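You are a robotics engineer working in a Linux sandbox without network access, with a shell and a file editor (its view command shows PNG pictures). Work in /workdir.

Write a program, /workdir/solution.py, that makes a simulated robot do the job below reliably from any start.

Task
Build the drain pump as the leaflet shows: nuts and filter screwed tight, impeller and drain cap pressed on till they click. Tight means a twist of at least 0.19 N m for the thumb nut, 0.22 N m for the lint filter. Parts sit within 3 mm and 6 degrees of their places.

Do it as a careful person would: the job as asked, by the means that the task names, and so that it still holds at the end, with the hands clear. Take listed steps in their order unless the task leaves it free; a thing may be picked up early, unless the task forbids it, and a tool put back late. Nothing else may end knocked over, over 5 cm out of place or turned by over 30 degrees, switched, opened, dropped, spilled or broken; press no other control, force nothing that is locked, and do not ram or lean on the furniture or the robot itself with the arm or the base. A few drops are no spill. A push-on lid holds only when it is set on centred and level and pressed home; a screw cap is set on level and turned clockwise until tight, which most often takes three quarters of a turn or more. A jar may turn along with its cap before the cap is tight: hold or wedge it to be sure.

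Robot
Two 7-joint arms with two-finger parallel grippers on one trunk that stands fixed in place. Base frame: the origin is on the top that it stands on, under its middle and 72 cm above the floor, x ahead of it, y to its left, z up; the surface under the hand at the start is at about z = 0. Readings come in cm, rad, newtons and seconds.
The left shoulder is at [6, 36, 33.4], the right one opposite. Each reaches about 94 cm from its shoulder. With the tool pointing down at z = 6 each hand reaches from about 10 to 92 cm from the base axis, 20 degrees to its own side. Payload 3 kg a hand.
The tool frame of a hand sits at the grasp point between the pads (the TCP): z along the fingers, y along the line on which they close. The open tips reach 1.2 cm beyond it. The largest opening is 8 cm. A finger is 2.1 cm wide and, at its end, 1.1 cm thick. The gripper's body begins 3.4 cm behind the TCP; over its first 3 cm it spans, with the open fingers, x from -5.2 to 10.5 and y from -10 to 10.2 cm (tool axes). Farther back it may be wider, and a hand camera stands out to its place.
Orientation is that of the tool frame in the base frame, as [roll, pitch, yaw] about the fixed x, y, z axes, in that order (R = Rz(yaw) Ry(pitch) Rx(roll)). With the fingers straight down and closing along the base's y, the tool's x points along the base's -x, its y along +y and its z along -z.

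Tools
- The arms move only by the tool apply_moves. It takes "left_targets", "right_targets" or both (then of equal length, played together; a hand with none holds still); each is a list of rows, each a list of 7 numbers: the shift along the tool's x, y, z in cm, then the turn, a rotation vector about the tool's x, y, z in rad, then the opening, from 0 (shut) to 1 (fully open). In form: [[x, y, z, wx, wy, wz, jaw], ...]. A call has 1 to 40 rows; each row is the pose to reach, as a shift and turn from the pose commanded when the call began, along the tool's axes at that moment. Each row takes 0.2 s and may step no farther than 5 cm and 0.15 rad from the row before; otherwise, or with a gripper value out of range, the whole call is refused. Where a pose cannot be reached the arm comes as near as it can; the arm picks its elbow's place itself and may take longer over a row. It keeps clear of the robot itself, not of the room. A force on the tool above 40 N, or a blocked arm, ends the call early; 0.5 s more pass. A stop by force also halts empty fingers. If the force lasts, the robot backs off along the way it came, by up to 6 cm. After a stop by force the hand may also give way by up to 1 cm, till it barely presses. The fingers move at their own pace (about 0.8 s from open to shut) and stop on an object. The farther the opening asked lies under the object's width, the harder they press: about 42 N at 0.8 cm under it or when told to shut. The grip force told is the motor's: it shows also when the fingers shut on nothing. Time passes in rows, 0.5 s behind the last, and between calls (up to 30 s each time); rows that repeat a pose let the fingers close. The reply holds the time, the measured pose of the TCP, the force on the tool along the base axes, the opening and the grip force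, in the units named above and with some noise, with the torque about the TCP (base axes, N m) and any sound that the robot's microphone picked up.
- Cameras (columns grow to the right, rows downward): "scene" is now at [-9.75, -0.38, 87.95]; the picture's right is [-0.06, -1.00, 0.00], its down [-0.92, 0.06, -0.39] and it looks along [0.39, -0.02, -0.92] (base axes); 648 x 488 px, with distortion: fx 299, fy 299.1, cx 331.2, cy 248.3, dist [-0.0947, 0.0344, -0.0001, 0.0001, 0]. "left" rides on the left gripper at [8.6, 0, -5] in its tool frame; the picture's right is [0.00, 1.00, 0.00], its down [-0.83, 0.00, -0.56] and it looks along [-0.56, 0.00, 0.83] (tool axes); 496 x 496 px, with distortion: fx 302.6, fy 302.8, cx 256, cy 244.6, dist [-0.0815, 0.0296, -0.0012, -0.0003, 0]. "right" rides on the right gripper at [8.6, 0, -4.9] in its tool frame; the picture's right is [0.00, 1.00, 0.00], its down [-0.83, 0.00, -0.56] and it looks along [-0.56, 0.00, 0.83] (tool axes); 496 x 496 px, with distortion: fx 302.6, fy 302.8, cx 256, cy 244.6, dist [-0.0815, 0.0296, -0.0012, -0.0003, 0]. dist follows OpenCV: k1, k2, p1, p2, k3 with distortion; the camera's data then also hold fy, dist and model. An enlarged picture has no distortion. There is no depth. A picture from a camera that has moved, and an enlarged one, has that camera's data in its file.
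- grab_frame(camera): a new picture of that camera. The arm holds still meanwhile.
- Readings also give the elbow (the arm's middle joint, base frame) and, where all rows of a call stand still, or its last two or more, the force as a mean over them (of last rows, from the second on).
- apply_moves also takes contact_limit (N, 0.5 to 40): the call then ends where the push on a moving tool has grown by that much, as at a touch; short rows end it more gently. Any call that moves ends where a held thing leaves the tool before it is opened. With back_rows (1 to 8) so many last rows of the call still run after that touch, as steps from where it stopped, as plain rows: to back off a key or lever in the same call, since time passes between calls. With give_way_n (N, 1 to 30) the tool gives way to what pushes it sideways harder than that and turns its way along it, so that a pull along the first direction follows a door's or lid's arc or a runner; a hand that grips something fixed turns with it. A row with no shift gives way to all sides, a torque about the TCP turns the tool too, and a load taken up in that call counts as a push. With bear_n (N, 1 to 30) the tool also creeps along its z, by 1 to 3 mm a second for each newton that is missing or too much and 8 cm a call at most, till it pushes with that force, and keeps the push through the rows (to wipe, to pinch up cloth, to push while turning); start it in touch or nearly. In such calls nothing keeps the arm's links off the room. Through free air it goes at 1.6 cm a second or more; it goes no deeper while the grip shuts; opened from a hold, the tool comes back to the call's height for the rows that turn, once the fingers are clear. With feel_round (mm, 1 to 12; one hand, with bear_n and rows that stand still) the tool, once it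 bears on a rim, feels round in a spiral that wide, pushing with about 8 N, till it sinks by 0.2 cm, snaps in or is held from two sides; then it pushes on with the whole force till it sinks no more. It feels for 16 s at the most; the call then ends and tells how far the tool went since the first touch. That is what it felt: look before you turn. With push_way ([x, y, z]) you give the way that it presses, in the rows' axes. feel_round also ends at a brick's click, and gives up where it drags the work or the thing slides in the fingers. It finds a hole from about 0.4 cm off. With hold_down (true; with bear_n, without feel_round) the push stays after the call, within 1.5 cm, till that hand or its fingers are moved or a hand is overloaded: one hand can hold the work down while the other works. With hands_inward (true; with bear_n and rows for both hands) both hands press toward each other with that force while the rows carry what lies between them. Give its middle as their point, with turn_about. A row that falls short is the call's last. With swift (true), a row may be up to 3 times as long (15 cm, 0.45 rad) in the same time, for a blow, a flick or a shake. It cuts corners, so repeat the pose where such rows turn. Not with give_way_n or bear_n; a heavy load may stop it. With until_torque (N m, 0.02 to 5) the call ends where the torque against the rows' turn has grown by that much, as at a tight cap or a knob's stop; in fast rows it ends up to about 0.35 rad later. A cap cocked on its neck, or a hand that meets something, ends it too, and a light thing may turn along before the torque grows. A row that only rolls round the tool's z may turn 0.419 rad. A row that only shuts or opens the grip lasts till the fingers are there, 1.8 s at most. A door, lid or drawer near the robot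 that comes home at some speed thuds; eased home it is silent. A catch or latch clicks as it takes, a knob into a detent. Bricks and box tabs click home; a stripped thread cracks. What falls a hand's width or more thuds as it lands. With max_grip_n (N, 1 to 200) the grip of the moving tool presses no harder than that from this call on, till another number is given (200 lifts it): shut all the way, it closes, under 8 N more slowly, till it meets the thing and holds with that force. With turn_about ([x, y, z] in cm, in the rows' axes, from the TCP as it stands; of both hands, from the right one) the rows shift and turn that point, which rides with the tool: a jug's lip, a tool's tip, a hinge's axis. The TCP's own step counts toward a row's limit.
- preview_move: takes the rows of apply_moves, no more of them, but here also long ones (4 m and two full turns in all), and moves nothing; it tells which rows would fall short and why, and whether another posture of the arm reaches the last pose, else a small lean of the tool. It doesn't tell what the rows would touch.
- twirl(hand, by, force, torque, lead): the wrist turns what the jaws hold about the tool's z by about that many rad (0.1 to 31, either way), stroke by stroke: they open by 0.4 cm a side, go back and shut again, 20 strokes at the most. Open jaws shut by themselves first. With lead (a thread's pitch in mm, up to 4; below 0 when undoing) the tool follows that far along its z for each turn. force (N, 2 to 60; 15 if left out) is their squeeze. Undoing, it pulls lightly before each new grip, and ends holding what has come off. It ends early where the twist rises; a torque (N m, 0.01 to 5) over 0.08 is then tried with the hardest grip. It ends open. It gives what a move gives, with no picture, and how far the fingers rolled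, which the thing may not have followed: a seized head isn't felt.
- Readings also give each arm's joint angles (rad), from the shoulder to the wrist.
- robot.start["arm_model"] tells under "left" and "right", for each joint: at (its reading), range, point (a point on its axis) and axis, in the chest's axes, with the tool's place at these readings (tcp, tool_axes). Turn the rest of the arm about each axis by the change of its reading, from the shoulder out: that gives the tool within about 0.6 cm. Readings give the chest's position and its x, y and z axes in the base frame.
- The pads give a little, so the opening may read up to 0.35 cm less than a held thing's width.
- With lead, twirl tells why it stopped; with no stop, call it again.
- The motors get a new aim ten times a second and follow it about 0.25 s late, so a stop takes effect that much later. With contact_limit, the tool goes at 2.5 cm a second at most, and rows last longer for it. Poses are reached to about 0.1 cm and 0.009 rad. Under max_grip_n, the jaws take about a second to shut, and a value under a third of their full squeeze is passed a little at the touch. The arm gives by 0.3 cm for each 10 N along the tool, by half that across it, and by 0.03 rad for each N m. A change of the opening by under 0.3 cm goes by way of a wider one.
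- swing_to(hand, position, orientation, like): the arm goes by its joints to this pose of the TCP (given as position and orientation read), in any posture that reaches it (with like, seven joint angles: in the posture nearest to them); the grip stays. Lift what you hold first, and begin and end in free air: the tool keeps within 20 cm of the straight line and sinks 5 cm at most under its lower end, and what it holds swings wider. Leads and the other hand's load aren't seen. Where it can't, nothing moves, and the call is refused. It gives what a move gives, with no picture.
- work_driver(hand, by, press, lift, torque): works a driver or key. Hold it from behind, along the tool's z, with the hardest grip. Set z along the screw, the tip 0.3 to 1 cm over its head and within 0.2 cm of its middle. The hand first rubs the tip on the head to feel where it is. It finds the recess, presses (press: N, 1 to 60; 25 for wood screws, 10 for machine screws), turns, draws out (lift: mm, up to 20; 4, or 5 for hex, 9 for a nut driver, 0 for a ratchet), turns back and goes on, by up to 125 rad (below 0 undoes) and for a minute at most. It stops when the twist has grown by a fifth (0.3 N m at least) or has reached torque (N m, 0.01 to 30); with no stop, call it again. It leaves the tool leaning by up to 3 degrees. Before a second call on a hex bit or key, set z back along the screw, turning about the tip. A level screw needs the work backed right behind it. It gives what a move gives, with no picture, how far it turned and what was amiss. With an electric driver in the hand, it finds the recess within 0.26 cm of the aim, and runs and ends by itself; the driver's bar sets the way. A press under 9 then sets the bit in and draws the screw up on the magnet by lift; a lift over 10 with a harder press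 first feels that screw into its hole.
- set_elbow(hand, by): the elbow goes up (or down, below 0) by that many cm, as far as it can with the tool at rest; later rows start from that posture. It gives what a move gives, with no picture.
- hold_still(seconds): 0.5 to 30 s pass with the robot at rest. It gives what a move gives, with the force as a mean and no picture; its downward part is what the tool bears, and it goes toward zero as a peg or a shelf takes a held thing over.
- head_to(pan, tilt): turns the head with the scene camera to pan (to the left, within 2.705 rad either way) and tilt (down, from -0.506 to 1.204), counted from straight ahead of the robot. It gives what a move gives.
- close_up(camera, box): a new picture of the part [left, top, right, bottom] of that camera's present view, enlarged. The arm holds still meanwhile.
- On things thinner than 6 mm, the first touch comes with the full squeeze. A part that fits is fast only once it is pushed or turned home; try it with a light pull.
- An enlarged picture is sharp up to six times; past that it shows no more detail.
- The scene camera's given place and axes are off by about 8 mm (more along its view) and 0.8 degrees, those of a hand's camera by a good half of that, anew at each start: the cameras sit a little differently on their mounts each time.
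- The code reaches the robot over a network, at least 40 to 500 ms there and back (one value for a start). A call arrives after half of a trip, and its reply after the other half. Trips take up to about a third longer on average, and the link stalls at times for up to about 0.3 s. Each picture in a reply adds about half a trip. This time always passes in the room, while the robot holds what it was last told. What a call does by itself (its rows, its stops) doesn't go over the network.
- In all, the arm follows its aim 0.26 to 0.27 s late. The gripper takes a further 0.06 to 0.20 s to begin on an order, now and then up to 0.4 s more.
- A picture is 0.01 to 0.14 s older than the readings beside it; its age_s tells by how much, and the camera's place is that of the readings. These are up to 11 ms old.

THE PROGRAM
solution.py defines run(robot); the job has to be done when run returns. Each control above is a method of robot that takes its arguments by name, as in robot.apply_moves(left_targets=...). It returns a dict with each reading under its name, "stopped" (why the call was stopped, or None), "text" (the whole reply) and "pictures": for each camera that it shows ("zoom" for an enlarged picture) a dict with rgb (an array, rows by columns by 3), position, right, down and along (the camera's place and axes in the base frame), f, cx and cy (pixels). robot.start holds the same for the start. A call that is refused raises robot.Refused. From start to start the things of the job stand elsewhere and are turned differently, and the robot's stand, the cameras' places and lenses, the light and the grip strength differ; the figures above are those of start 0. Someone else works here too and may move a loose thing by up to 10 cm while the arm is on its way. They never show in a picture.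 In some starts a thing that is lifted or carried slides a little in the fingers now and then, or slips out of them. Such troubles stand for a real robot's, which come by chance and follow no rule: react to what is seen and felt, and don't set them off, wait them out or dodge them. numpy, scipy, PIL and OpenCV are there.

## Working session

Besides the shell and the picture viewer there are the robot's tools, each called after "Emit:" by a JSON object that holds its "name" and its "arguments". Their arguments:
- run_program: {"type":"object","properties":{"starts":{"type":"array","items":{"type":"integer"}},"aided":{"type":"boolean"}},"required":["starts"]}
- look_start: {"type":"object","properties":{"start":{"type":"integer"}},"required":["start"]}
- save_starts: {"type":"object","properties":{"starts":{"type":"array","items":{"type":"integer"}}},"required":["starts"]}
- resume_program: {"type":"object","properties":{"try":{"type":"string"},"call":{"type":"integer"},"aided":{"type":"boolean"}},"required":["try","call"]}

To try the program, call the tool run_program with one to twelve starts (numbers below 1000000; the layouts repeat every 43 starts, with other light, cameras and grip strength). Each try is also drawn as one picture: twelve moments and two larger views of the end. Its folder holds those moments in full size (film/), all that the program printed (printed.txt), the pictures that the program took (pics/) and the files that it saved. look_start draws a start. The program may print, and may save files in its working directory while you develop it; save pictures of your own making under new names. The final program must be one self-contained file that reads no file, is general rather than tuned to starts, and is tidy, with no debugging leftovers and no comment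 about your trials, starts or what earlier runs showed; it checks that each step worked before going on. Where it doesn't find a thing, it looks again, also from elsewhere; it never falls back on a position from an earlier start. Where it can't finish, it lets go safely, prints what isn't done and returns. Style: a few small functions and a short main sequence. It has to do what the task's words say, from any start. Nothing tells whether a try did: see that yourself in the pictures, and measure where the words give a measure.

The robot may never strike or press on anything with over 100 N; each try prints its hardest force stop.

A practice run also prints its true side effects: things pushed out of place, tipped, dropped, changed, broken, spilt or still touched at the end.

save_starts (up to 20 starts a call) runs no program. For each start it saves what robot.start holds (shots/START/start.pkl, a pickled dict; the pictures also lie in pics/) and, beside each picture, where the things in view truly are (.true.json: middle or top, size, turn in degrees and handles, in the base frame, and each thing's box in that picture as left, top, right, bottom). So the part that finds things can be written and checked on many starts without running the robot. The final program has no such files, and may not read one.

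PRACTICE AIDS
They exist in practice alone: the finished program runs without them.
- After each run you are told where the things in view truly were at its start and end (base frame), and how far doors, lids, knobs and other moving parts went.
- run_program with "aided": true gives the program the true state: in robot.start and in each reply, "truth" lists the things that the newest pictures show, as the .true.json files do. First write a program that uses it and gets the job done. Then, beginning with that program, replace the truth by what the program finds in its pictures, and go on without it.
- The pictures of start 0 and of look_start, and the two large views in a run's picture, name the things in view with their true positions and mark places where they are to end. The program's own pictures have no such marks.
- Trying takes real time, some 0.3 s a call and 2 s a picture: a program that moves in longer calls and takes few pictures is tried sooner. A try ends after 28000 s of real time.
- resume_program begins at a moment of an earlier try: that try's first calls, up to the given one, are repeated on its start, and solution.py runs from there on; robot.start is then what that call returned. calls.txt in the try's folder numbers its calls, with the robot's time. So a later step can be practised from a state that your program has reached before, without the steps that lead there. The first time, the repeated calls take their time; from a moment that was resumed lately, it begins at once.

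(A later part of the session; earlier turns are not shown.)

```bash
cd /workdir && cat src/e_sight.py src/h_find.py
```

```text
# ---------------------------------------------------------------- seeing

class Camera:
    """A camera, with the error of its mount as far as that is known."""

    def __init__(self, robot, name, arm=None):
        self.robot, self.name, self.arm, self.error = robot, name, arm, np.eye(4)
        self.lens = robot.start["pictures"][name]
        self.mount = inv(arm.tool) @ picture_pose(self.lens) if arm else picture_pose(self.lens)

    def aim(self, pan):
        """Turns the head down at the table."""
        self.robot.head_to(pan=pan, tilt=1.166)
        self.mount = picture_pose(self.robot.grab_frame(camera=self.name)["pictures"][self.name])

    def look(self, point, radius):
        """An enlarged picture of what lies within the radius of a point."""
        lens, size = self.lens, np.array(self.lens["rgb"].shape[1::-1])
        local = carry(inv(self.arm.tool @ self.mount if self.arm else self.mount), np.array([point]))[0]
        ray = local[:2] / local[2]
        middle = ray * (1 + lens["dist"][0] * min(ray @ ray, 1)) * lens["f"] + (lens["cx"], lens["cy"])
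        half = size / 2 * np.clip(2 * radius * lens["f"] / local[2] / size.min(), 1 / 6, 1)
        middle = np.clip(middle, half, size - half)
        reply = self.robot.close_up(camera=self.name, box=np.r_[middle - half, middle + half].astype(int).tolist())
        return View(reply["pictures"]["zoom"], self)


def picture_pose(picture):
    return pose(picture["position"], rotvec(np.column_stack([picture[key] for key in ("right", "down", "along")])))


class View:
    """A picture, the place it was taken from, and the fingers that show in it."""

    def __init__(self, picture, camera):
        self.camera, self.told = camera, picture_pose(picture)
        self.f, self.middle = picture["f"], np.array([picture["cx"], picture["cy"]])
        self.rgb = cv2.GaussianBlur(picture["rgb"].astype(np.float32), (0, 0), 1.)
        self.tone = 16 * np.sqrt(self.rgb + 4)
        self.size = np.array(self.rgb.shape[1::-1])
        self.screens = moved(fingers(camera.arm.gap), camera.arm.tool) if camera.arm else []

    @property
    def place(self):
        return self.told @ self.camera.error

    def pixels(self, points):
        local = carry(inv(self.place), points)
        return local[..., :2] / local[..., 2:] * self.f + self.middle

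    def shows(self, points):
        pixels = self.pixels(points)
        return ((pixels > 3) & (pixels < self.size - 4)).all(-1)

    def colours(self, points):
        pixels = self.pixels(points)
        return np.log(lookup(self.rgb, pixels[..., 1], pixels[..., 0]) + 4)

    def ground(self, pixels, height):
        """Where the rays through some pixels meet a level plane."""
        rays = np.insert((pixels - self.middle) / self.f, 2, 1, axis=-1) @ self.place[:3, :3].T
        return self.place[:3, 3] + rays * (height - self.place[2, 3]) / rays[..., 2:]

    def outline(self, shape, place, others=()):
        """The edges of a shape that show: their points in its frame, their pixels and their normals."""
        eye = self.place[:3, 3]
        edges = np.vstack([body.edges(carry(inv(place), eye[None])[0]) for body in shape])
        points, pixels = carry(place, edges[:, 0]), self.pixels(carry(place, edges[:, 0]))
        shown = self.shows(points)
        for body in shape:
            shown[shown] = ~body.hides(edges[shown, 0], carry(inv(place), eye[None])[0])
        for body in [*others, *self.screens]:
            shown[shown] = ~body.hides(points[shown], eye)
        along = unit(self.pixels(carry(place, edges[:, 0] + .01 * edges[:, 1])) - pixels)
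        return edges[shown, 0], pixels[shown], along[shown, ::-1] * (1, -1)

    def steps(self, pixels, normals, reach):
        """How far along each normal the nearest good edge lies, and how strong it is."""
        ticks = np.arange(-np.ceil(reach) - 1, np.ceil(reach) + 1.1, .5)
        spots = pixels[:, None] + normals[:, None] * ticks[:, None]
        profile = sum(cv2.remap(self.tone, (spots + side * normals[:, None, ::-1] * (1, -1)).astype(np.float32), None,
                                cv2.INTER_LINEAR, borderMode=cv2.BORDER_REPLICATE) for side in (-2, 0, 2)) / 3
        slope = norm(profile[:, 2:] - profile[:, :-2])
        left, here, right = slope[:, :-2], slope[:, 1:-1], slope[:, 2:]
        merit = ((here > left) & (here >= right)) * np.minimum(here, 12) * np.exp(-(ticks[2:-2] / reach) ** 2)
        best = np.arange(len(pixels)), merit.argmax(1)
        offset = ticks[2:-2][best[1]] + (left - right)[best] / np.minimum(4 * (left + right - 2 * here)[best], -1e-6)
        return np.clip(offset, -reach - 1, reach + 1), np.where(merit[best] > 0, here[best], 0)

    def grain(self, scale, low, high):
        """The edge direction in a window, as its doubled angle, at a scale of so many cells a pixel."""
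        frame = np.array([[scale, 0, -low[0] * scale], [0, scale, -low[1] * scale]])
        window = cv2.warpAffine(cv2.GaussianBlur(self.tone, (0, 0), .4 / scale), frame,
                                tuple(((high - low) * scale).astype(int)), borderMode=cv2.BORDER_REPLICATE)
        slope = cv2.Sobel(window, -1, 1, 0, scale=.25) + 1j * cv2.Sobel(window, -1, 0, 1, scale=.25)
        doubled = (slope ** 2).sum(2) / ((abs(slope) ** 2).sum(2) + 30)
        return cv2.GaussianBlur(np.dstack([doubled.real, doubled.imag]).astype(np.float32), (0, 0), .8)


def match(view, shape, places, reach, others=()):
    """Slides the shape in each of some places over the picture; gives the places where it fits best first."""
    middle = skin(shape).mean(0)
    radius = norm(skin(shape) - middle).max()
    centres = carry(np.array(places), middle[None])[:, 0]
    per_cm = view.f / carry(inv(view.place), centres)[:, 2].mean()
    scale, spots = min(1, (9 + 20 / radius) / per_cm), view.pixels(centres)
    half, slide = int(1.3 * radius * per_cm * scale), int(reach * per_cm * scale) + 1
    low = spots.min(0) - (half + slide + 1) / scale
    grain = view.grain(scale, low, spots.max(0) + (half + slide + 3) / scale)
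    found = []
    for place, centre, spot in zip(places, centres, spots):
        _, pixels, normals = view.outline(shape, place, others)
        cell = np.round((spot - low) * scale).astype(int)
        cells = np.clip(np.round((pixels - low) * scale).astype(int) - cell + half, 0, 2 * half)
        pattern = np.zeros((2 * half + 1, 2 * half + 1, 2), np.float32)
        pattern[cells[:, 1], cells[:, 0]] = np.c_[normals[:, 0] ** 2 - normals[:, 1] ** 2, 2 * normals.prod(1)]
        x, y = cell - half - slide
        window = grain[y:y + 2 * (half + slide) + 1, x:x + 2 * (half + slide) + 1]
        _, score, _, best = cv2.minMaxLoc(cv2.matchTemplate(window, pattern, cv2.TM_CCORR))
        moved = view.ground(spot + (np.array(best) - slide) / scale, centre[2]) - centre
        found.append((score / (norm(pattern).sum() + 20), pose(moved) @ place))
    return [place for _, place in sorted(found, key=lambda entry: -entry[0])]


def refine(views, shape, place, play, others=(), reach=.25, camera=None, axes=np.eye(4)):
    """Fits the shape's edges to the pictures; gives its place and the share of its edges that were seen.

    play: how far it may be off along and about the axes.  With a camera, its mount is fitted too.
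    """
    play = np.r_[play, [.5, .5, .8, .012, .012, .012] if camera else []] + 1e-9
    start, error, middle = place, camera and camera.error, carry(place, skin(shape).mean(0)[None])[0]
    frame = pose(middle, rotvec(axes))

    def apply(change):
        if camera:
            camera.error = error @ pose(change[6:9], change[9:])
        return frame @ pose(change[:3], change[3:6]) @ inv(frame) @ start

    def misses(change, seen):
        trial = apply(change)
        return np.concatenate([((view.pixels(carry(trial, points)) - pixels) * normals).sum(1) / span
                               for view, points, pixels, normals, span in seen])

    change = np.zeros(len(play))
    for within in reach * np.array([1, .7, .5, .35, .25, .2]):
        place, seen, strength = apply(change), [], []
        for view in views:
            points, pixels, normals = view.outline(shape, place, others)
            span = max(1.5, within * view.f / norm(view.place[:3, 3] - middle))
            if len(points) > 12:
                offsets, strong = view.steps(pixels, normals, span)
                seen.append((view, points, pixels + normals * offsets[:, None], normals, span))
                strength.append(np.clip((strong - 1) / 4, 0, 1))
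        if not seen:
            return start, 0.
        miss, strength = misses(change, seen), np.concatenate(strength)
        slope = np.array([misses(change + 1e-4 * step, seen) - miss for step in np.eye(len(play))]).T * 1e4
        step = 0 * change
        for _ in range(6):
            weight = strength / (1 + (4 * (miss + slope @ step)) ** 2)
            normal = slope.T @ (slope * weight[:, None]) + np.diag(play ** -2)
            step = -np.linalg.solve(normal, slope.T @ (weight * miss) + change / play ** 2)
        change = change + step
    return apply(change), (strength / (1 + (2 * (miss + slope @ step)) ** 4)).sum() / (len(miss) + 5)


def calibrate(views, motor):
    """Finds the motor, and the error of the camera's mount, from pictures of it taken from several sides."""
    camera, others = views[0].camera, moved(COILS, motor)
    rough = [match(view, MOTOR, [motor @ spin(yaw) for yaw in range(-6, 7, 2)], 3, others)[0] for view in views]
    marks = np.array([[0, 0, 7], [0, ROD, 15], [0, -ROD, 15], [7, 8, 1], [7, -8, 1], [-5, 8, 1], [-5, -8, 1]])
    aims = [view.pixels(carry(refine([view], MOTOR, place, [1, 1, 1, .02, .02, .03], moved(COILS, place), reach=.5)[0], marks))
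            for view, place in zip(views, rough)]

    def misses(x):
        camera.error = pose(x[3:6], x[6:])
        place = shift(*x[:2]) @ motor @ spin(x[2])
        return np.concatenate([(view.pixels(carry(place, marks)) - aim).ravel() for view, aim in zip(views, aims)] + [
            x[3:] / [.2, .2, .3, .005, .005, .005]])

    best = optimize.least_squares(misses, np.zeros(9), loss="soft_l1").x
    motor, fits = shift(*best[:2]) @ motor @ spin(best[2]), []
    for down, along in product((0, .15, -.15), (0, .4, -.4)):       # edges that lie close together allow false fits
        camera.error = pose(best[3:6], best[6:]) @ shift(0, down, along)
        fits.append((*refine(views, MOTOR, motor, [.3, .3, 0, 0, 0, .02], moved(COILS, motor), .3, camera), camera.error))
    motor, score, camera.error = max(fits, key=lambda fit: fit[1])
    return motor, score



# ---------------------------------------------------------------- finding things

def find_motor(views, guesses, reach, shape=MOTOR, camera=None):
    """The motor's place near one of some guesses, and how well it fits."""
    motor = match(views[0], shape, guesses, reach)[0]
    motor = match(views[0], shape, [motor @ spin(yaw) for yaw in range(-9, 10, 3)], 1.5, moved(COILS, motor))[0]
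    return refine(views, shape, motor, [1, 1, 0, 0, 0, .05], moved(COILS, motor), .8, camera)


def likeness(cell, view, colour):
    """How like a colour each pixel is, once the light on the table is allowed for."""
    table = view.ground(np.mgrid[0:1:30j, 0:1:30j].reshape(2, -1).T * view.size, 0)
    table = table[table[:, 0] <= max(48, np.percentile(table[:, 0], 20))]
    light = np.median(view.colours(table) - np.log(np.where(cell.on_board(table)[:, None] > 0, BLUE, WOOD) + 4), 0)
    red, green, blue = (np.log(view.rgb + 4) - light - np.log(np.add(colour, 4))).transpose(2, 0, 1)
    return np.exp(-((red + green + blue) / 2.4) ** 2 - ((red - green) / .12) ** 2 - ((blue - green) / .2) ** 2)


def find_leaflet(cell, view):
    """The leaflet's place: where a strip of paper as wide as it stands on the table."""
    spots, paper = np.mgrid[48:70, -35:36, 0:1].reshape(3, -1).T, likeness(cell, view, PAPER)
    strips = spots[:, None] + np.outer(np.linspace(-20.5, 20.5, 30), (0, 1, 0))
    shares = np.array([(lookup(paper, *view.pixels(strips + (x, 0, z)).T[::-1]) * view.shows(strips + (x, 0, z)).T).mean(0)
                       for x, z in ((-9.3, .8), (-8.8, 2.2), (-8.2, 4), (-11.2, 0), (-12.2, 0))])
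    return refine([view], LEAFLET, pose(spots[((1, 1, 1, -1, -1) @ shares).argmax()]), [2, 2, 0, 0, 0, .1], reach=2)[0]


def survey(cell):
    """Finds the motor, the board and the leaflet with the scene camera, and gives its pictures of the table."""
    for pan in 0, .3, -.3:
        cell.scene.aim(pan)
        views = [cell.scene.look((33, y, 0), 22) for y in (0, 33, -33)]
        guesses = [shift(x, y, 1) for x in (22, 30, 38) for y in range(-24, 25, 8)]
        cell.motor, score = find_motor(views, guesses, 5, camera=cell.scene)
        print('   survey %.2f' % score)  # dev
        if score > .5:
            board = match(views[0], BOARD + RAILS + CUP, [cell.motor], 10)[0]
            cell.board = refine(views, BOARD + RAILS + CUP, board, [1, 1, 0, 0, 0, .05], reach=1)[0]
            cell.leaflet = find_leaflet(cell, cell.scene.look((58, 0, 0), 38))
            return views
    raise Trouble("the motor is not to be seen")


def look_from(cell, arm, point, distance, radius, yaw, pitches=(0, 20, -15, 40), past=()):
    """A hand camera's picture of a point, past some bodies and with the camera's side toward yaw if it can be."""
    turns = np.array([(around, pitch) for pitch in pitches for around in range(0, 360, 15)])
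    tools = np.array([pose(point) @ hand_down(*turn) @ shift(z=-distance) for turn in turns])
    costs = abs(turns[:, 1] - pitches[0]) / 20 + abs((turns[:, 0] - yaw + 180) % 360 - 180) / 15
    for aim in ball(point, 1.5)[::40]:
        costs += 1.5 * np.any([body.hides((tools @ cell.cameras[arm].mount)[:, :3, 3], aim) for body in past], 0)
    cell.travel(arm, tools, costs)
    return cell.cameras[arm].look(point, radius)


def calibrate_hand(cell, arm):
    for distance in 20, 24:
        views = [look_from(cell, arm, cell.motor[:3, 3] + 7 * UP, distance, 11, yaw, (pitch, 10))
                 for yaw, pitch in ((90, 0), (180, 25), (270, 0))]
        motor, score = calibrate(views, cell.motor)
        print('   calib', arm.side, '%.2f' % score, motor[:3, 3], '%.2f' % heading(motor[:3, 0]))  # dev
        if score > .45:
            cell.motor = motor
            return
        cell.cameras[arm].error = np.eye(4)
        refind_motor(cell, arm)
    raise Trouble(f"the {arm.side} camera does not make out the motor")


def refind_motor(cell, arm):
    """Looks for the motor afresh, for it stands loose and may have been pushed or turned."""
    doubtful, fits = [part for part in cell.parts if part.mounted and part.lost], []
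    for yaw, enough in (90, .5), (270, .46), (180, .4), (0, .33):
        view = look_from(cell, arm, cell.motor[:3, 3] + 7 * UP, 26, 19, yaw)
        for (reach, turns), without in product(((1, [0]), (11, range(-40, 41, 8)), (4, range(0, 360, 9))), [None, *doubtful]):
            fits.append(find_motor([view], [cell.motor @ spin(turn) for turn in turns], reach, cell.pump(without)))
            motor, score = max(fits, key=lambda fit: fit[1])
            print('   refind %.2f' % fits[-1][1], motor[:3, 3], '%.2f' % heading(motor[:3, 0]))  # dev
            if score > enough:
                cell.motor = motor
                return
    raise Trouble("the motor is not to be seen")


def surroundings(cell, part, spot, reach):
    """The bodies within reach of a spot that may hide some of a part."""
    near = [other for other in cell.loose(part) if norm(other.centre() - spot) < reach + other.radius]
    pump = moved(cell.pump(part) + COILS, cell.motor) if norm(spot - cell.motor[:3, 3]) < reach + 15 else []
    return moved(BOARD, cell.board) + pump + [body for other in near for body in moved(other.shape, other.place)]


def promise(cell, part, view, spots):
    """How likely it is that what shows at some spots is a part that lies about, and not something known."""
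    eye, pixels = view.place[:3, 3], view.pixels(spots)
    free = (spots[:, 0] > 2) & (spots[:, 0] < cell.leaflet[0, 3] + 4) & (norm(abs(spots[:, :2]) - (6, 36)) > 9)
    free &= norm(spots[:, :2]) > 9.5
    free &= ~LEAFLET[0].moved(cell.leaflet).hides(view.ground(pixels, 0), eye)
    for body in surroundings(cell, part, UP, 99) + view.screens:
        free[free] = ~body.hides(spots[free], eye)
    for other in cell.loose(part):
        free &= norm(view.ground(pixels, other.centre()[2]) - other.centre()) > other.girth[2] / 2 + .3
    doubtful = MOTOR[1].moved(cell.motor).hides(view.ground(pixels, 1), eye)
    for arm in cell.arms:
        if arm is not view.camera.arm:
            doubtful |= (norm(np.cross(arm.links() - eye, unit(spots - eye)[:, None])) < 7.5).any(1)
    return free * np.where(doubtful, .25, 1)


def sightings(cell, part, views):
    """The spots in some views that stand out by a part's colour, each with its view, the plainest first."""
    found, kept = [], []
    for view in views:
        like = likeness(cell, view, part.colour)
        size = .25 * part.girth[2] * view.f / norm(view.place[:3, 3] - view.ground(view.middle, 0))
        blobs = cv2.GaussianBlur(like, (0, 0), size) - cv2.GaussianBlur(like, (0, 0), 2.5 * size)
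        peaks = (blobs == ndimage.maximum_filter(blobs, int(5 * size))) & (blobs > .03)
        pixels = np.argwhere(peaks)[:, ::-1]
        spots = view.ground(pixels, 1 + np.mean(part.girth[:2]))
        room = (np.minimum(pixels, view.size - pixels).min(1) / size - 1).clip(0, 4) / 4
        found += zip(blobs[peaks] * room * promise(cell, part, view, spots), spots, [view] * len(spots))
    for strength, spot, view in sorted(found, key=lambda entry: -entry[0]):
        if strength > .01 and all(norm(spot - other) > 1.5 for other, _ in kept):
            kept.append((spot, view))
    return kept


def resting(part, spot, floor, tilt):
    """The places in which a part may lie over a spot."""
    places, ways = [], product([tilt], range(0, part.period, 45 if tilt % 180 else 15))
    for (lean, turn), azimuth in product(SPRAWLS if part.shape is HOUSING and tilt == 90 else ways,
                                         range(0, 360, 20) if tilt % 180 else [0]):
        place = spin(azimuth) @ tip(lean) @ spin(turn)
        place = shift(*(spot - part.centre(place))[:2]) @ place
        places.append(shift(z=floor - carry(place, part.skin)[:, 2].min()) @ place)
    return places


def buried(cell, part, place):
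    """The share of a part that would be in or under the pump."""
    points = carry(place, part.skin[::len(part.skin) // 40])
    return np.any([body.hides(points, points[0] + 99 * UP) for body in moved(cell.pump(part) + COILS, cell.motor)], 0).mean()


def polish(cell, part, views, place):
    """Fits a part to some views from nearly the right place; one that stands on either end is put on its floor."""
    others, turn = surroundings(cell, part, part.centre(place), 6), .2 * (part.period > 1)
    place, score = refine(views, part.shape, place, [.5, .5, .3, .15, .15, turn], others, .3)
    if norm(place[:3, 3] - cell.motor[:3, 3]) < 14 and buried(cell, part, place) > .4:
        return place, 0.
    if angle(place[:3, 2], UP) > 90 and part.two_sided:
        place = place @ pose(2 * part.middle) @ tip(180)
    lean = angle(place[:3, 2], UP * np.sign(place[2, 2]))
    if lean < 7:
        foot = carry(place, part.skin[np.sign(place[2, 2]) * (part.skin - part.middle)[:, 2] < .02 - part.middle[2]]) * (1, 1, 0)
        height = part.middle[2] - np.percentile(cell.ground().above(foot, 0), 10)
        if part.centre(place)[2] > height + 3:
            return place, score
        level = pose(views[0].ground(views[0].pixels(part.centre(place)[None])[0], height)) @ spin(heading(place[:3, 0]))
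        level = level @ pose(rotvec=(np.pi * (place[2, 2] < 0), 0, 0)) @ pose(-part.middle)
        level, level_score = refine(views, part.shape, level, [.5, .5, .01, 0, 0, turn], others, .3)
        if level_score > score - .08 or lean < 4:
            return level, level_score
    return place, score


def locate(cell, part, views, spot, reach, tilts):
    """How a part lies within reach of a spot, with one of some tilts, and how well that fits the views."""
    others, fits = surroundings(cell, part, spot, reach + 4), []
    floors = np.unique(np.round(-cell.ground().above(ball(spot, reach) * (1, 1, 0), 0)))
    for tilt, floor in product(tilts, floors):
        for place in match(views[0], part.shape, resting(part, spot, floor, tilt), reach, others)[:2]:
            if tilt % 180 or part.period > 1:
                centre, rolls = pose(part.centre(place)), (-15, 0, 15) if tilt % 180 and part.period > 1 else (0,)
                turned = [centre @ spin(turn) @ inv(centre) @ place @ spin(roll) for turn in range(-9, 10, 3) for roll in rolls]
                place = match(views[0], part.shape, turned, .5, others)[0]
            place, _ = refine(views[:1], part.shape, place, [.5, .5, .05, .15, .15, .2 * (part.period > 1)], others, .3)
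            fits.append(polish(cell, part, views, place))
    return max(fits, key=lambda fit: fit[1])


def make_out(cell, part, views, spot, reach):
    """Like locate, but for any way of lying."""
    fits = [polish(cell, part, views, part.place)]
    for tilts in (0, 180), (20, *part.lies), (45, 115, 135, 160):
        fits.append(locate(cell, part, views, spot, reach, [tilt for tilt in tilts if tilt <= 90 or not part.two_sided]))
        place, score = max(fits, key=lambda fit: fit[1] + .03 * (abs(fit[0][2, 2]) > .999))
        if score > part.plain and (0 not in tilts or not 5 < angle(place[:3, 2], UP) < 175):
            break
    return place, score


def candidates(cell, part, views, tilts, count):
    """The places at which a part may show in some views, each with its merit, the best first."""
    fits = []
    for spot, view in sightings(cell, part, views)[:count]:
        place, score = locate(cell, part, [view], spot, 1 + part.girth[2] / 3, tilts)
        score *= promise(cell, part, view, part.centre(place)[None])[0] ** .15
        fits.append((place, score - .04 * len(fits)))
        if score > part.plain:
            break
    return sorted(fits, key=lambda fit: -fit[1])


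def note_parts(cell, views):
    """Notes where the parts lie: first those that stand upright, then the others.  The rotor, much like a nut, is last."""
    for upright, enough in (True, .56), (False, .42):
        for part in sorted(cell.parts, key=lambda part: part.shape is ROTOR):
            fits = part.lost and candidates(cell, part, views, (0,) if upright else (20, 180, *part.lies), 4)
            if fits and fits[0][1] > enough:
                part.place, part.lost = fits[0][0], False
                print('   noted', part.name, '%.2f' % fits[0][1], part.centre(), round(part.tilt))  # dev


def lookouts(cell, spot):
    """Sets of pictures: from the head around a spot, then of the whole table, then from the hands, piece by piece."""
    cell.park()
    yield [cell.scene.look(spot, 14)]
    yield [cell.scene.look((x, y, 0), 15) for x in (22, 44) for y in range(-48, 49, 24)]
    pieces = np.array([spot * [1, 1, 0], *product((17, 33, 49), range(-54, 55, 18), [0])])
    hidden = (abs(pieces[:, 1]) > 50) & (pieces[:, 0] < 40)
    for piece in pieces[np.argsort(np.minimum(norm(pieces - spot), np.where(hidden, 15, 999)), kind="stable")]:
        try:
            yield [look_from(cell, cell.nearer_arm(piece), piece, 27, 15, heading(piece - cell.motor[:3, 3]))]
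        except Trouble as trouble:
            print("Cannot look there:", trouble)


def prepare(cell):
    """Gets to know the workplace and the errors of the cameras."""
    cell.clear_the_view()
    views, seen = survey(cell), cell.motor
    for arm in sorted(cell.arms, key=lambda arm: arm is cell.nearer_arm(seen[:3, 3])):
        calibrate_hand(cell, arm)
    error = cell.motor @ inv(seen)
    cell.scene.error = inv(views[0].told) @ error @ views[0].place
    cell.board, cell.leaflet = error @ cell.board, error @ cell.leaflet
    note_parts(cell, views)
```

```bash
cd /workdir && ls runs | tail -12; cat exp/mont.py; cat exp/rv.py; cat fk.sh; wc -l exp/fk2.py
```

```text
038_start188
038_start225
039_start25
039_start26
039_start27
039_start36
039_start37
039_start38
039_start39
039_start40
039_start41
039_start42
import sys
from PIL import Image, ImageDraw
out,cols,size=sys.argv[1],int(sys.argv[2]),int(sys.argv[3]); fs=sys.argv[4:]
ims=[Image.open(f).convert('RGB') for f in fs]
ims=[m.resize((size,int(m.height*size/m.width)),Image.LANCZOS) for m in ims]
h=max(m.height for m in ims)
W=Image.new('RGB',(cols*size,h*((len(ims)+cols-1)//cols)))
for i,m in enumerate(ims):
    ImageDraw.Draw(m).text((3,3),fs[i].split('/')[-1][:-4],fill=(255,0,255)); W.paste(m,((i%cols)*size,(i//cols)*h))
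W.save(out)
"""replay helper: cell,view=load(RUN,call) ; view(call) gives the View of the picture taken at that call"""
import sys,pickle,glob,numpy as np,os,time
from PIL import Image
G={}; exec(compile(open('/workdir/solution.py').read(),'solution.py','exec'),G)
g=type('g',(),{})(); g.__dict__=G
np.set_printoptions(precision=2,suppress=True,linewidth=170)
def load(run,call):
    d=glob.glob(f'/workdir/runs/{run}*')[0]; A=pickle.load(open(d+'/log.pkl','rb')); L=[e for e in A[1:] if e[0]!='note']
    files=sorted(glob.glob(d+'/pics/*.png'),key=lambda f:int(f.split('/')[-1].split('_')[0])); files=[f for f in files if not f.split('/')[-1].startswith('000')]
    F=dict(zip([i+1 for i,e in enumerate(L) if e[2].get('pictures')],files))
    S=[a[2] for n,a,r in A if n=='note' and a[0]=='state' and a[2]['n']<=call][-1]
    class R: start=dict(A[0][2]); Refused=Exception
    R.start['pictures']={k:dict(v,rgb=np.zeros((488,648,3) if k=='scene' else (496,496,3),np.uint8)) for k,v in R.start['pictures'].items()}
    cell=g.Cell(R); g._restore(cell,S)
    def at(c):
        r=[e[2] for e in L[:c] if 'clock' in e[2]][-1]
        for a in cell.arms: a.read(r)
    def view(c):
        c=max(k for k in F if k<=c); at(c); n,kw,r=L[c-1]
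        cam=[x for x in [*cell.cameras.values(),cell.scene] if x.name==kw['camera']][0]
        return g.View(dict(r['pictures']['zoom'],rgb=np.array(Image.open(F[c]).convert('RGB'))),cam)
    at(call); view.at=at; view.log=L
    return cell,view
def draw(v,shape,place,others=(),name='/tmp/d.png'):
    im=np.clip(v.rgb,0,255).astype(np.uint8).copy()
    for p in v.outline(shape,place,others)[1]: g.cv2.circle(im,tuple(int(x) for x in p),1,(255,0,255),-1)
    Image.fromarray(im).save(name); return name
#!/bin/sh
# fk.sh "layouts A" "layouts B"
cd /workdir; ./mk.sh exp/nolim.py; export OMP_NUM_THREADS=1
python3 exp/fk2.py $1 > /tmp/f1.txt 2>&1 &
python3 exp/fk2.py $2 > /tmp/f2.txt 2>&1; wait
cat /tmp/f1.txt /tmp/f2.txt | sed 's/^[0-9]* //' | uniq -c | cut -c1-200 | head -${3:-60}
59 exp/fk2.py
```

```bash
cd /workdir && cat exp/fk2.py; ls shots
```

```text
"""planning sweep with a kinematic fake: python3 exp/fk2.py LAYOUT..."""
import sys; args=sys.argv[1:]; exec(open('/workdir/exp/fake.py').read().split("if __name__")[0])
import os; os.makedirs('/tmp/fk',exist_ok=True)
g=type('g',(),{})(); g.__dict__=G; pose,shift,spin,tip=g.pose,g.shift,g.spin,g.tip
NAMES={'magnet rotor':'rotor','brass bearing':'bearing','shaft seal':'shaft seal','impeller':'impeller','red housing seal':'red seal','pump housing':'housing','thumb nut':'nut','green filter seal':'green seal','lint filter':'filter','drain cap':'drain cap'}
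C=[]
def survey(cell):
    C[:]=[cell]
    for t in cell.robot._r.truth:
        c=np.array(t['centre'])
        if 'leaflet' in t['name']: cell.leaflet=shift(c[0]+1,c[1],0)@spin(t['yaw']+90)
        if 'red' in t['name']: cell.motor=cell.board=shift(c[0]-3,c[1]-21.5,1)
        for p in cell.parts:
            if p.lost and p.name.endswith(NAMES.get(t['name'],'?')):
                p.place=pose(c)@spin(t['yaw']+90)@tip(t['tilt'])@pose(-p.middle); p.lost=False
                if t['tilt']: p.place=shift(z=t['foot_top_z'][0]-g.carry(p.place,p.skin)[:,2].min())@p.place
                break
    for p in cell.parts:
        if not p.lost and 1<p.tilt<60:
            c=p.centre(); r=c-cell.motor[:3,3]; az=180 if r[0]<-10.5 else 0 if r[0]>14.8 and abs(r[1])<31 else 90*np.sign(r[1])
            p.place=pose(c)@spin(az)@tip(p.tilt)@pose(-p.middle)
        if not p.lost and p.tilt>1: p.place=shift(z=-g.carry(p.place,p.skin)[:,2].min())@p.place
    return [cell.scene.look((33,0,0),9)]
def fall(part,floor):
    com=part.middle*(.55 if part.name=='rotor' else 1); V=part.skin-com; d=-part.place[2,:3].copy(); R=part.place[:3,:3].copy(); c=part.centre()
    for it in range(900):
        v=V[(V@d).argmax()]; grad=v-d*(v@d); e=g.unit(d-(.02 if it<600 else .002)*grad/max(g.norm(grad),.3))
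        R=R@pose(rotvec=np.cross(e,d))[:3,:3]; d=e
    P=np.eye(4); P[:3,:3]=R
    if abs(R[2,2])>.999: P=spin(g.heading(R[:,0]))@pose(rotvec=(np.pi*(R[2,2]<0),0,0))
    if part.two_sided and R[2,2]<-.9: P=np.eye(4)
    P=shift(*(c-part.centre(P))[:2])@P
    return shift(z=floor-g.carry(P,part.skin)[:,2].min())@P
def settle_part(cell,part,*a):
    if getattr(part,'relaid',0):
        part.relaid=0; c=part.centre(); floor=float(cell.on_board(c[None])[0]>0)
        part.place=fall(part,floor)
    return part.place,1
_su=g.set_up
def set_up(cell,part,**k): _su(cell,part,**k); part.relaid=1
def search(cell,part): raise g.Missing('search '+part.name)
G.update(survey=survey,calibrate=lambda v,m:(m,1),note_parts=lambda *a:None,make_out=settle_part,polish=lambda c,p,v,P:(P,1),refine=lambda v,s,p,*a,**k:(p,1),set_up=set_up,search=search,
  match=lambda v,s,ps,*a:list(ps),find_motor=lambda v,gs,*a,**k:(gs[len(gs)//2],1))
_take=g.take
def take(cell,part,grip): cell.robot._r.width=grip.width-.1; _take(cell,part,grip)
G['take']=take
_am=Fake.apply_moves
def am(s,**kw):
    r=_am(s,**kw); k='left' if 'left_targets' in kw else 'right'
    if kw[k+'_targets'][-1][6]==0: s.state[k+'_finger_gap']=r[k+'_finger_gap']=getattr(s,'width',0)
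    if 'bear_n' in kw: r['heard']='snap'
    r[k+'_moment']=[0,0,1]
    if 'until_torque' in kw and np.random.rand()<.4: r['stopped']='torque'
    return r
Fake.apply_moves=am; Fake.twirl=lambda s,**k:dict(s.state,stopped='rose to the torque')
Fake.hold_still=lambda s,**k:dict(s.state,stopped=None,left_moment=[0,0,1],right_moment=[0,0,1])
for n in args:
    os.chdir('/workdir'); f=Fake(n); os.chdir('/tmp/fk'); G['_out'].clear(); G['_LG'].clear(); print('layout',n,flush=True); G['run'](f); os.rename('out.txt',f'out{n}.txt')
    print('  relays',[l.split('set up')[1].strip() for l in G['_out'] if 'set up' in l],flush=True)
0
1
10
11
12
13
14
15
16
17
18
19
2
3
4
5
6
7
8
9
```

```bash
cd /workdir && cd runs/039_start42 && ls | head; ls pics | sort -n | sed -n '60,100p' | tr '\n' ' '; echo; sed -n '1,12p' printed.txt; grep -n '' calls.txt | sed -n '300,420p' | cut -c1-150
```

```text
calls.txt
film
film.png
pics
printed.txt
solution.py
160_zoom.png 162_zoom.json 162_zoom.png 163_zoom.json 163_zoom.png 173_zoom.json 173_zoom.png 174_zoom.json 174_zoom.png 178_zoom.json 178_zoom.png 181_zoom.json 181_zoom.png 191_zoom.json 191_zoom.png 192_zoom.json 192_zoom.png 194_zoom.json 194_zoom.png 195_zoom.json 195_zoom.png 206_zoom.json 206_zoom.png 207_zoom.json 207_zoom.png 213_zoom.json 213_zoom.png 216_zoom.json 216_zoom.png 231_zoom.json 231_zoom.png 232_zoom.json 232_zoom.png 234_zoom.json 234_zoom.png 235_zoom.json 235_zoom.png 246_zoom.json 246_zoom.png 247_zoom.json 247_zoom.png 
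Trying again: the rotor slipped out of the fingers
rotor: in, +0.3 mm from its seat
bearing: in, +0.3 mm from its seat
shaft seal: in, +0.1 mm from its seat
impeller: clicked home, +0.9 mm from its seat
red seal: in, +0.2 mm from its seat
Trying again: the housing does not stand up
Trying again: the housing does not stand up
Trying again: the housing does not stand up
Trying again: the housing does not stand up
Trying again: the housing does not stand up
Trying again: the housing does not stand up
300:300 578.5 s swing_to
301:301 579.5 s apply_moves
302:302 582.5 s apply_moves
303:303 583.5 s apply_moves
304:304 584.7 s apply_moves
305:305 587.0 s apply_moves
306:306 590.1 s swing_to
307:307 591.1 s apply_moves
308:308 591.2 s close_up
309:309 623.8 s swing_to
310:310 624.8 s apply_moves
311:311 624.9 s close_up
312:312 657.0 s swing_to
313:313 659.1 s swing_to
314:314 661.3 s swing_to
315:315 663.5 s swing_to
316:316 665.5 s swing_to
317:317 666.5 s apply_moves
318:318 666.6 s close_up
319:319 698.9 s swing_to
320:320 700.9 s swing_to
321:321 703.1 s swing_to
322:322 705.1 s swing_to
323:323 706.9 s swing_to
324:324 707.9 s apply_moves
325:325 708.0 s close_up
326:326 732.6 s swing_to
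327:327 733.6 s apply_moves
328:328 733.6 s close_up
329:329 736.7 s apply_moves
330:330 738.3 s apply_moves
331:331 739.2 s apply_moves
332:332 741.0 s apply_moves
333:333 742.0 s apply_moves
334:334 757.8 s apply_moves
335:335 759.8 s swing_to
336:336 760.8 s apply_moves
337:337 764.0 s apply_moves
338:338 765.0 s apply_moves
339:339 766.2 s apply_moves
340:340 769.4 s apply_moves
341:341 771.4 s swing_to
342:342 773.4 s swing_to
343:343 775.5 s swing_to
344:344 777.5 s swing_to
345:345 779.7 s swing_to
346:346 781.9 s swing_to
347:347 782.9 s apply_moves
348:348 785.8 s swing_to
349:349 788.1 s swing_to
350:350 790.3 s swing_to
351:351 791.5 s apply_moves
352:352 791.5 s close_up
353:353 816.3 s apply_moves
354:354 817.3 s apply_moves
355:355 817.4 s close_up
356:356 820.4 s apply_moves
357:357 821.8 s apply_moves
358:358 822.8 s apply_moves
359:359 823.8 s apply_moves
360:360 825.3 s apply_moves
361:361 826.4 s apply_moves
362:362 840.4 s apply_moves
363:363 841.8 s swing_to
364:364 842.8 s apply_moves
365:365 845.9 s apply_moves
366:366 846.9 s apply_moves
367:367 848.1 s apply_moves
368:368 851.3 s apply_moves
369:369 852.6 s swing_to
370:370 853.6 s apply_moves
371:371 853.7 s close_up
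372:372 879.1 s apply_moves
373:373 880.4 s apply_moves
374:374 880.4 s close_up
375:375 883.4 s apply_moves
376:376 885.2 s apply_moves
377:377 886.2 s apply_moves
378:378 887.2 s apply_moves
379:379 888.2 s apply_moves
380:380 889.2 s apply_moves
381:381 890.3 s apply_moves
382:382 892.0 s apply_moves
383:383 893.0 s apply_moves
384:384 909.3 s apply_moves
385:385 910.7 s swing_to
386:386 911.7 s apply_moves
387:387 914.5 s apply_moves
388:388 915.9 s apply_moves
389:389 917.1 s apply_moves
390:390 920.8 s apply_moves
391:391 922.1 s swing_to
392:392 923.1 s apply_moves
393:393 923.2 s close_up
394:394 948.9 s apply_moves
395:395 950.1 s apply_moves
396:396 950.2 s close_up
397:397 953.2 s apply_moves
398:398 954.8 s apply_moves
399:399 955.8 s apply_moves
400:400 956.8 s apply_moves
401:401 957.8 s apply_moves
402:402 959.3 s apply_moves
403:403 960.3 s apply_moves
404:404 974.5 s apply_moves
405:405 976.0 s swing_to
406:406 977.1 s apply_moves
407:407 980.2 s apply_moves
408:408 981.3 s apply_moves
409:409 982.5 s apply_moves
410:410 985.8 s apply_moves
411:411 987.1 s swing_to
412:412 988.1 s apply_moves
413:413 988.2 s close_up
414:414 1014.3 s apply_moves
415:415 1015.3 s apply_moves
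416:416 1015.4 s close_up
417:417 1018.4 s apply_moves
418:418 1020.0 s apply_moves
419:419 1021.0 s apply_moves
420:420 1022.0 s apply_moves
```

Emit:
{"name": "save_starts", "arguments": {"starts": [27,42,37]}}

```text
shots/27: start.pkl, pics/000_scene.true.json, pics/000_right.true.json, pics/000_left.true.json
shots/42: start.pkl, pics/000_scene.true.json, pics/000_right.true.json, pics/000_left.true.json
shots/37: start.pkl, pics/000_scene.true.json, pics/000_right.true.json, pics/000_left.true.json
```

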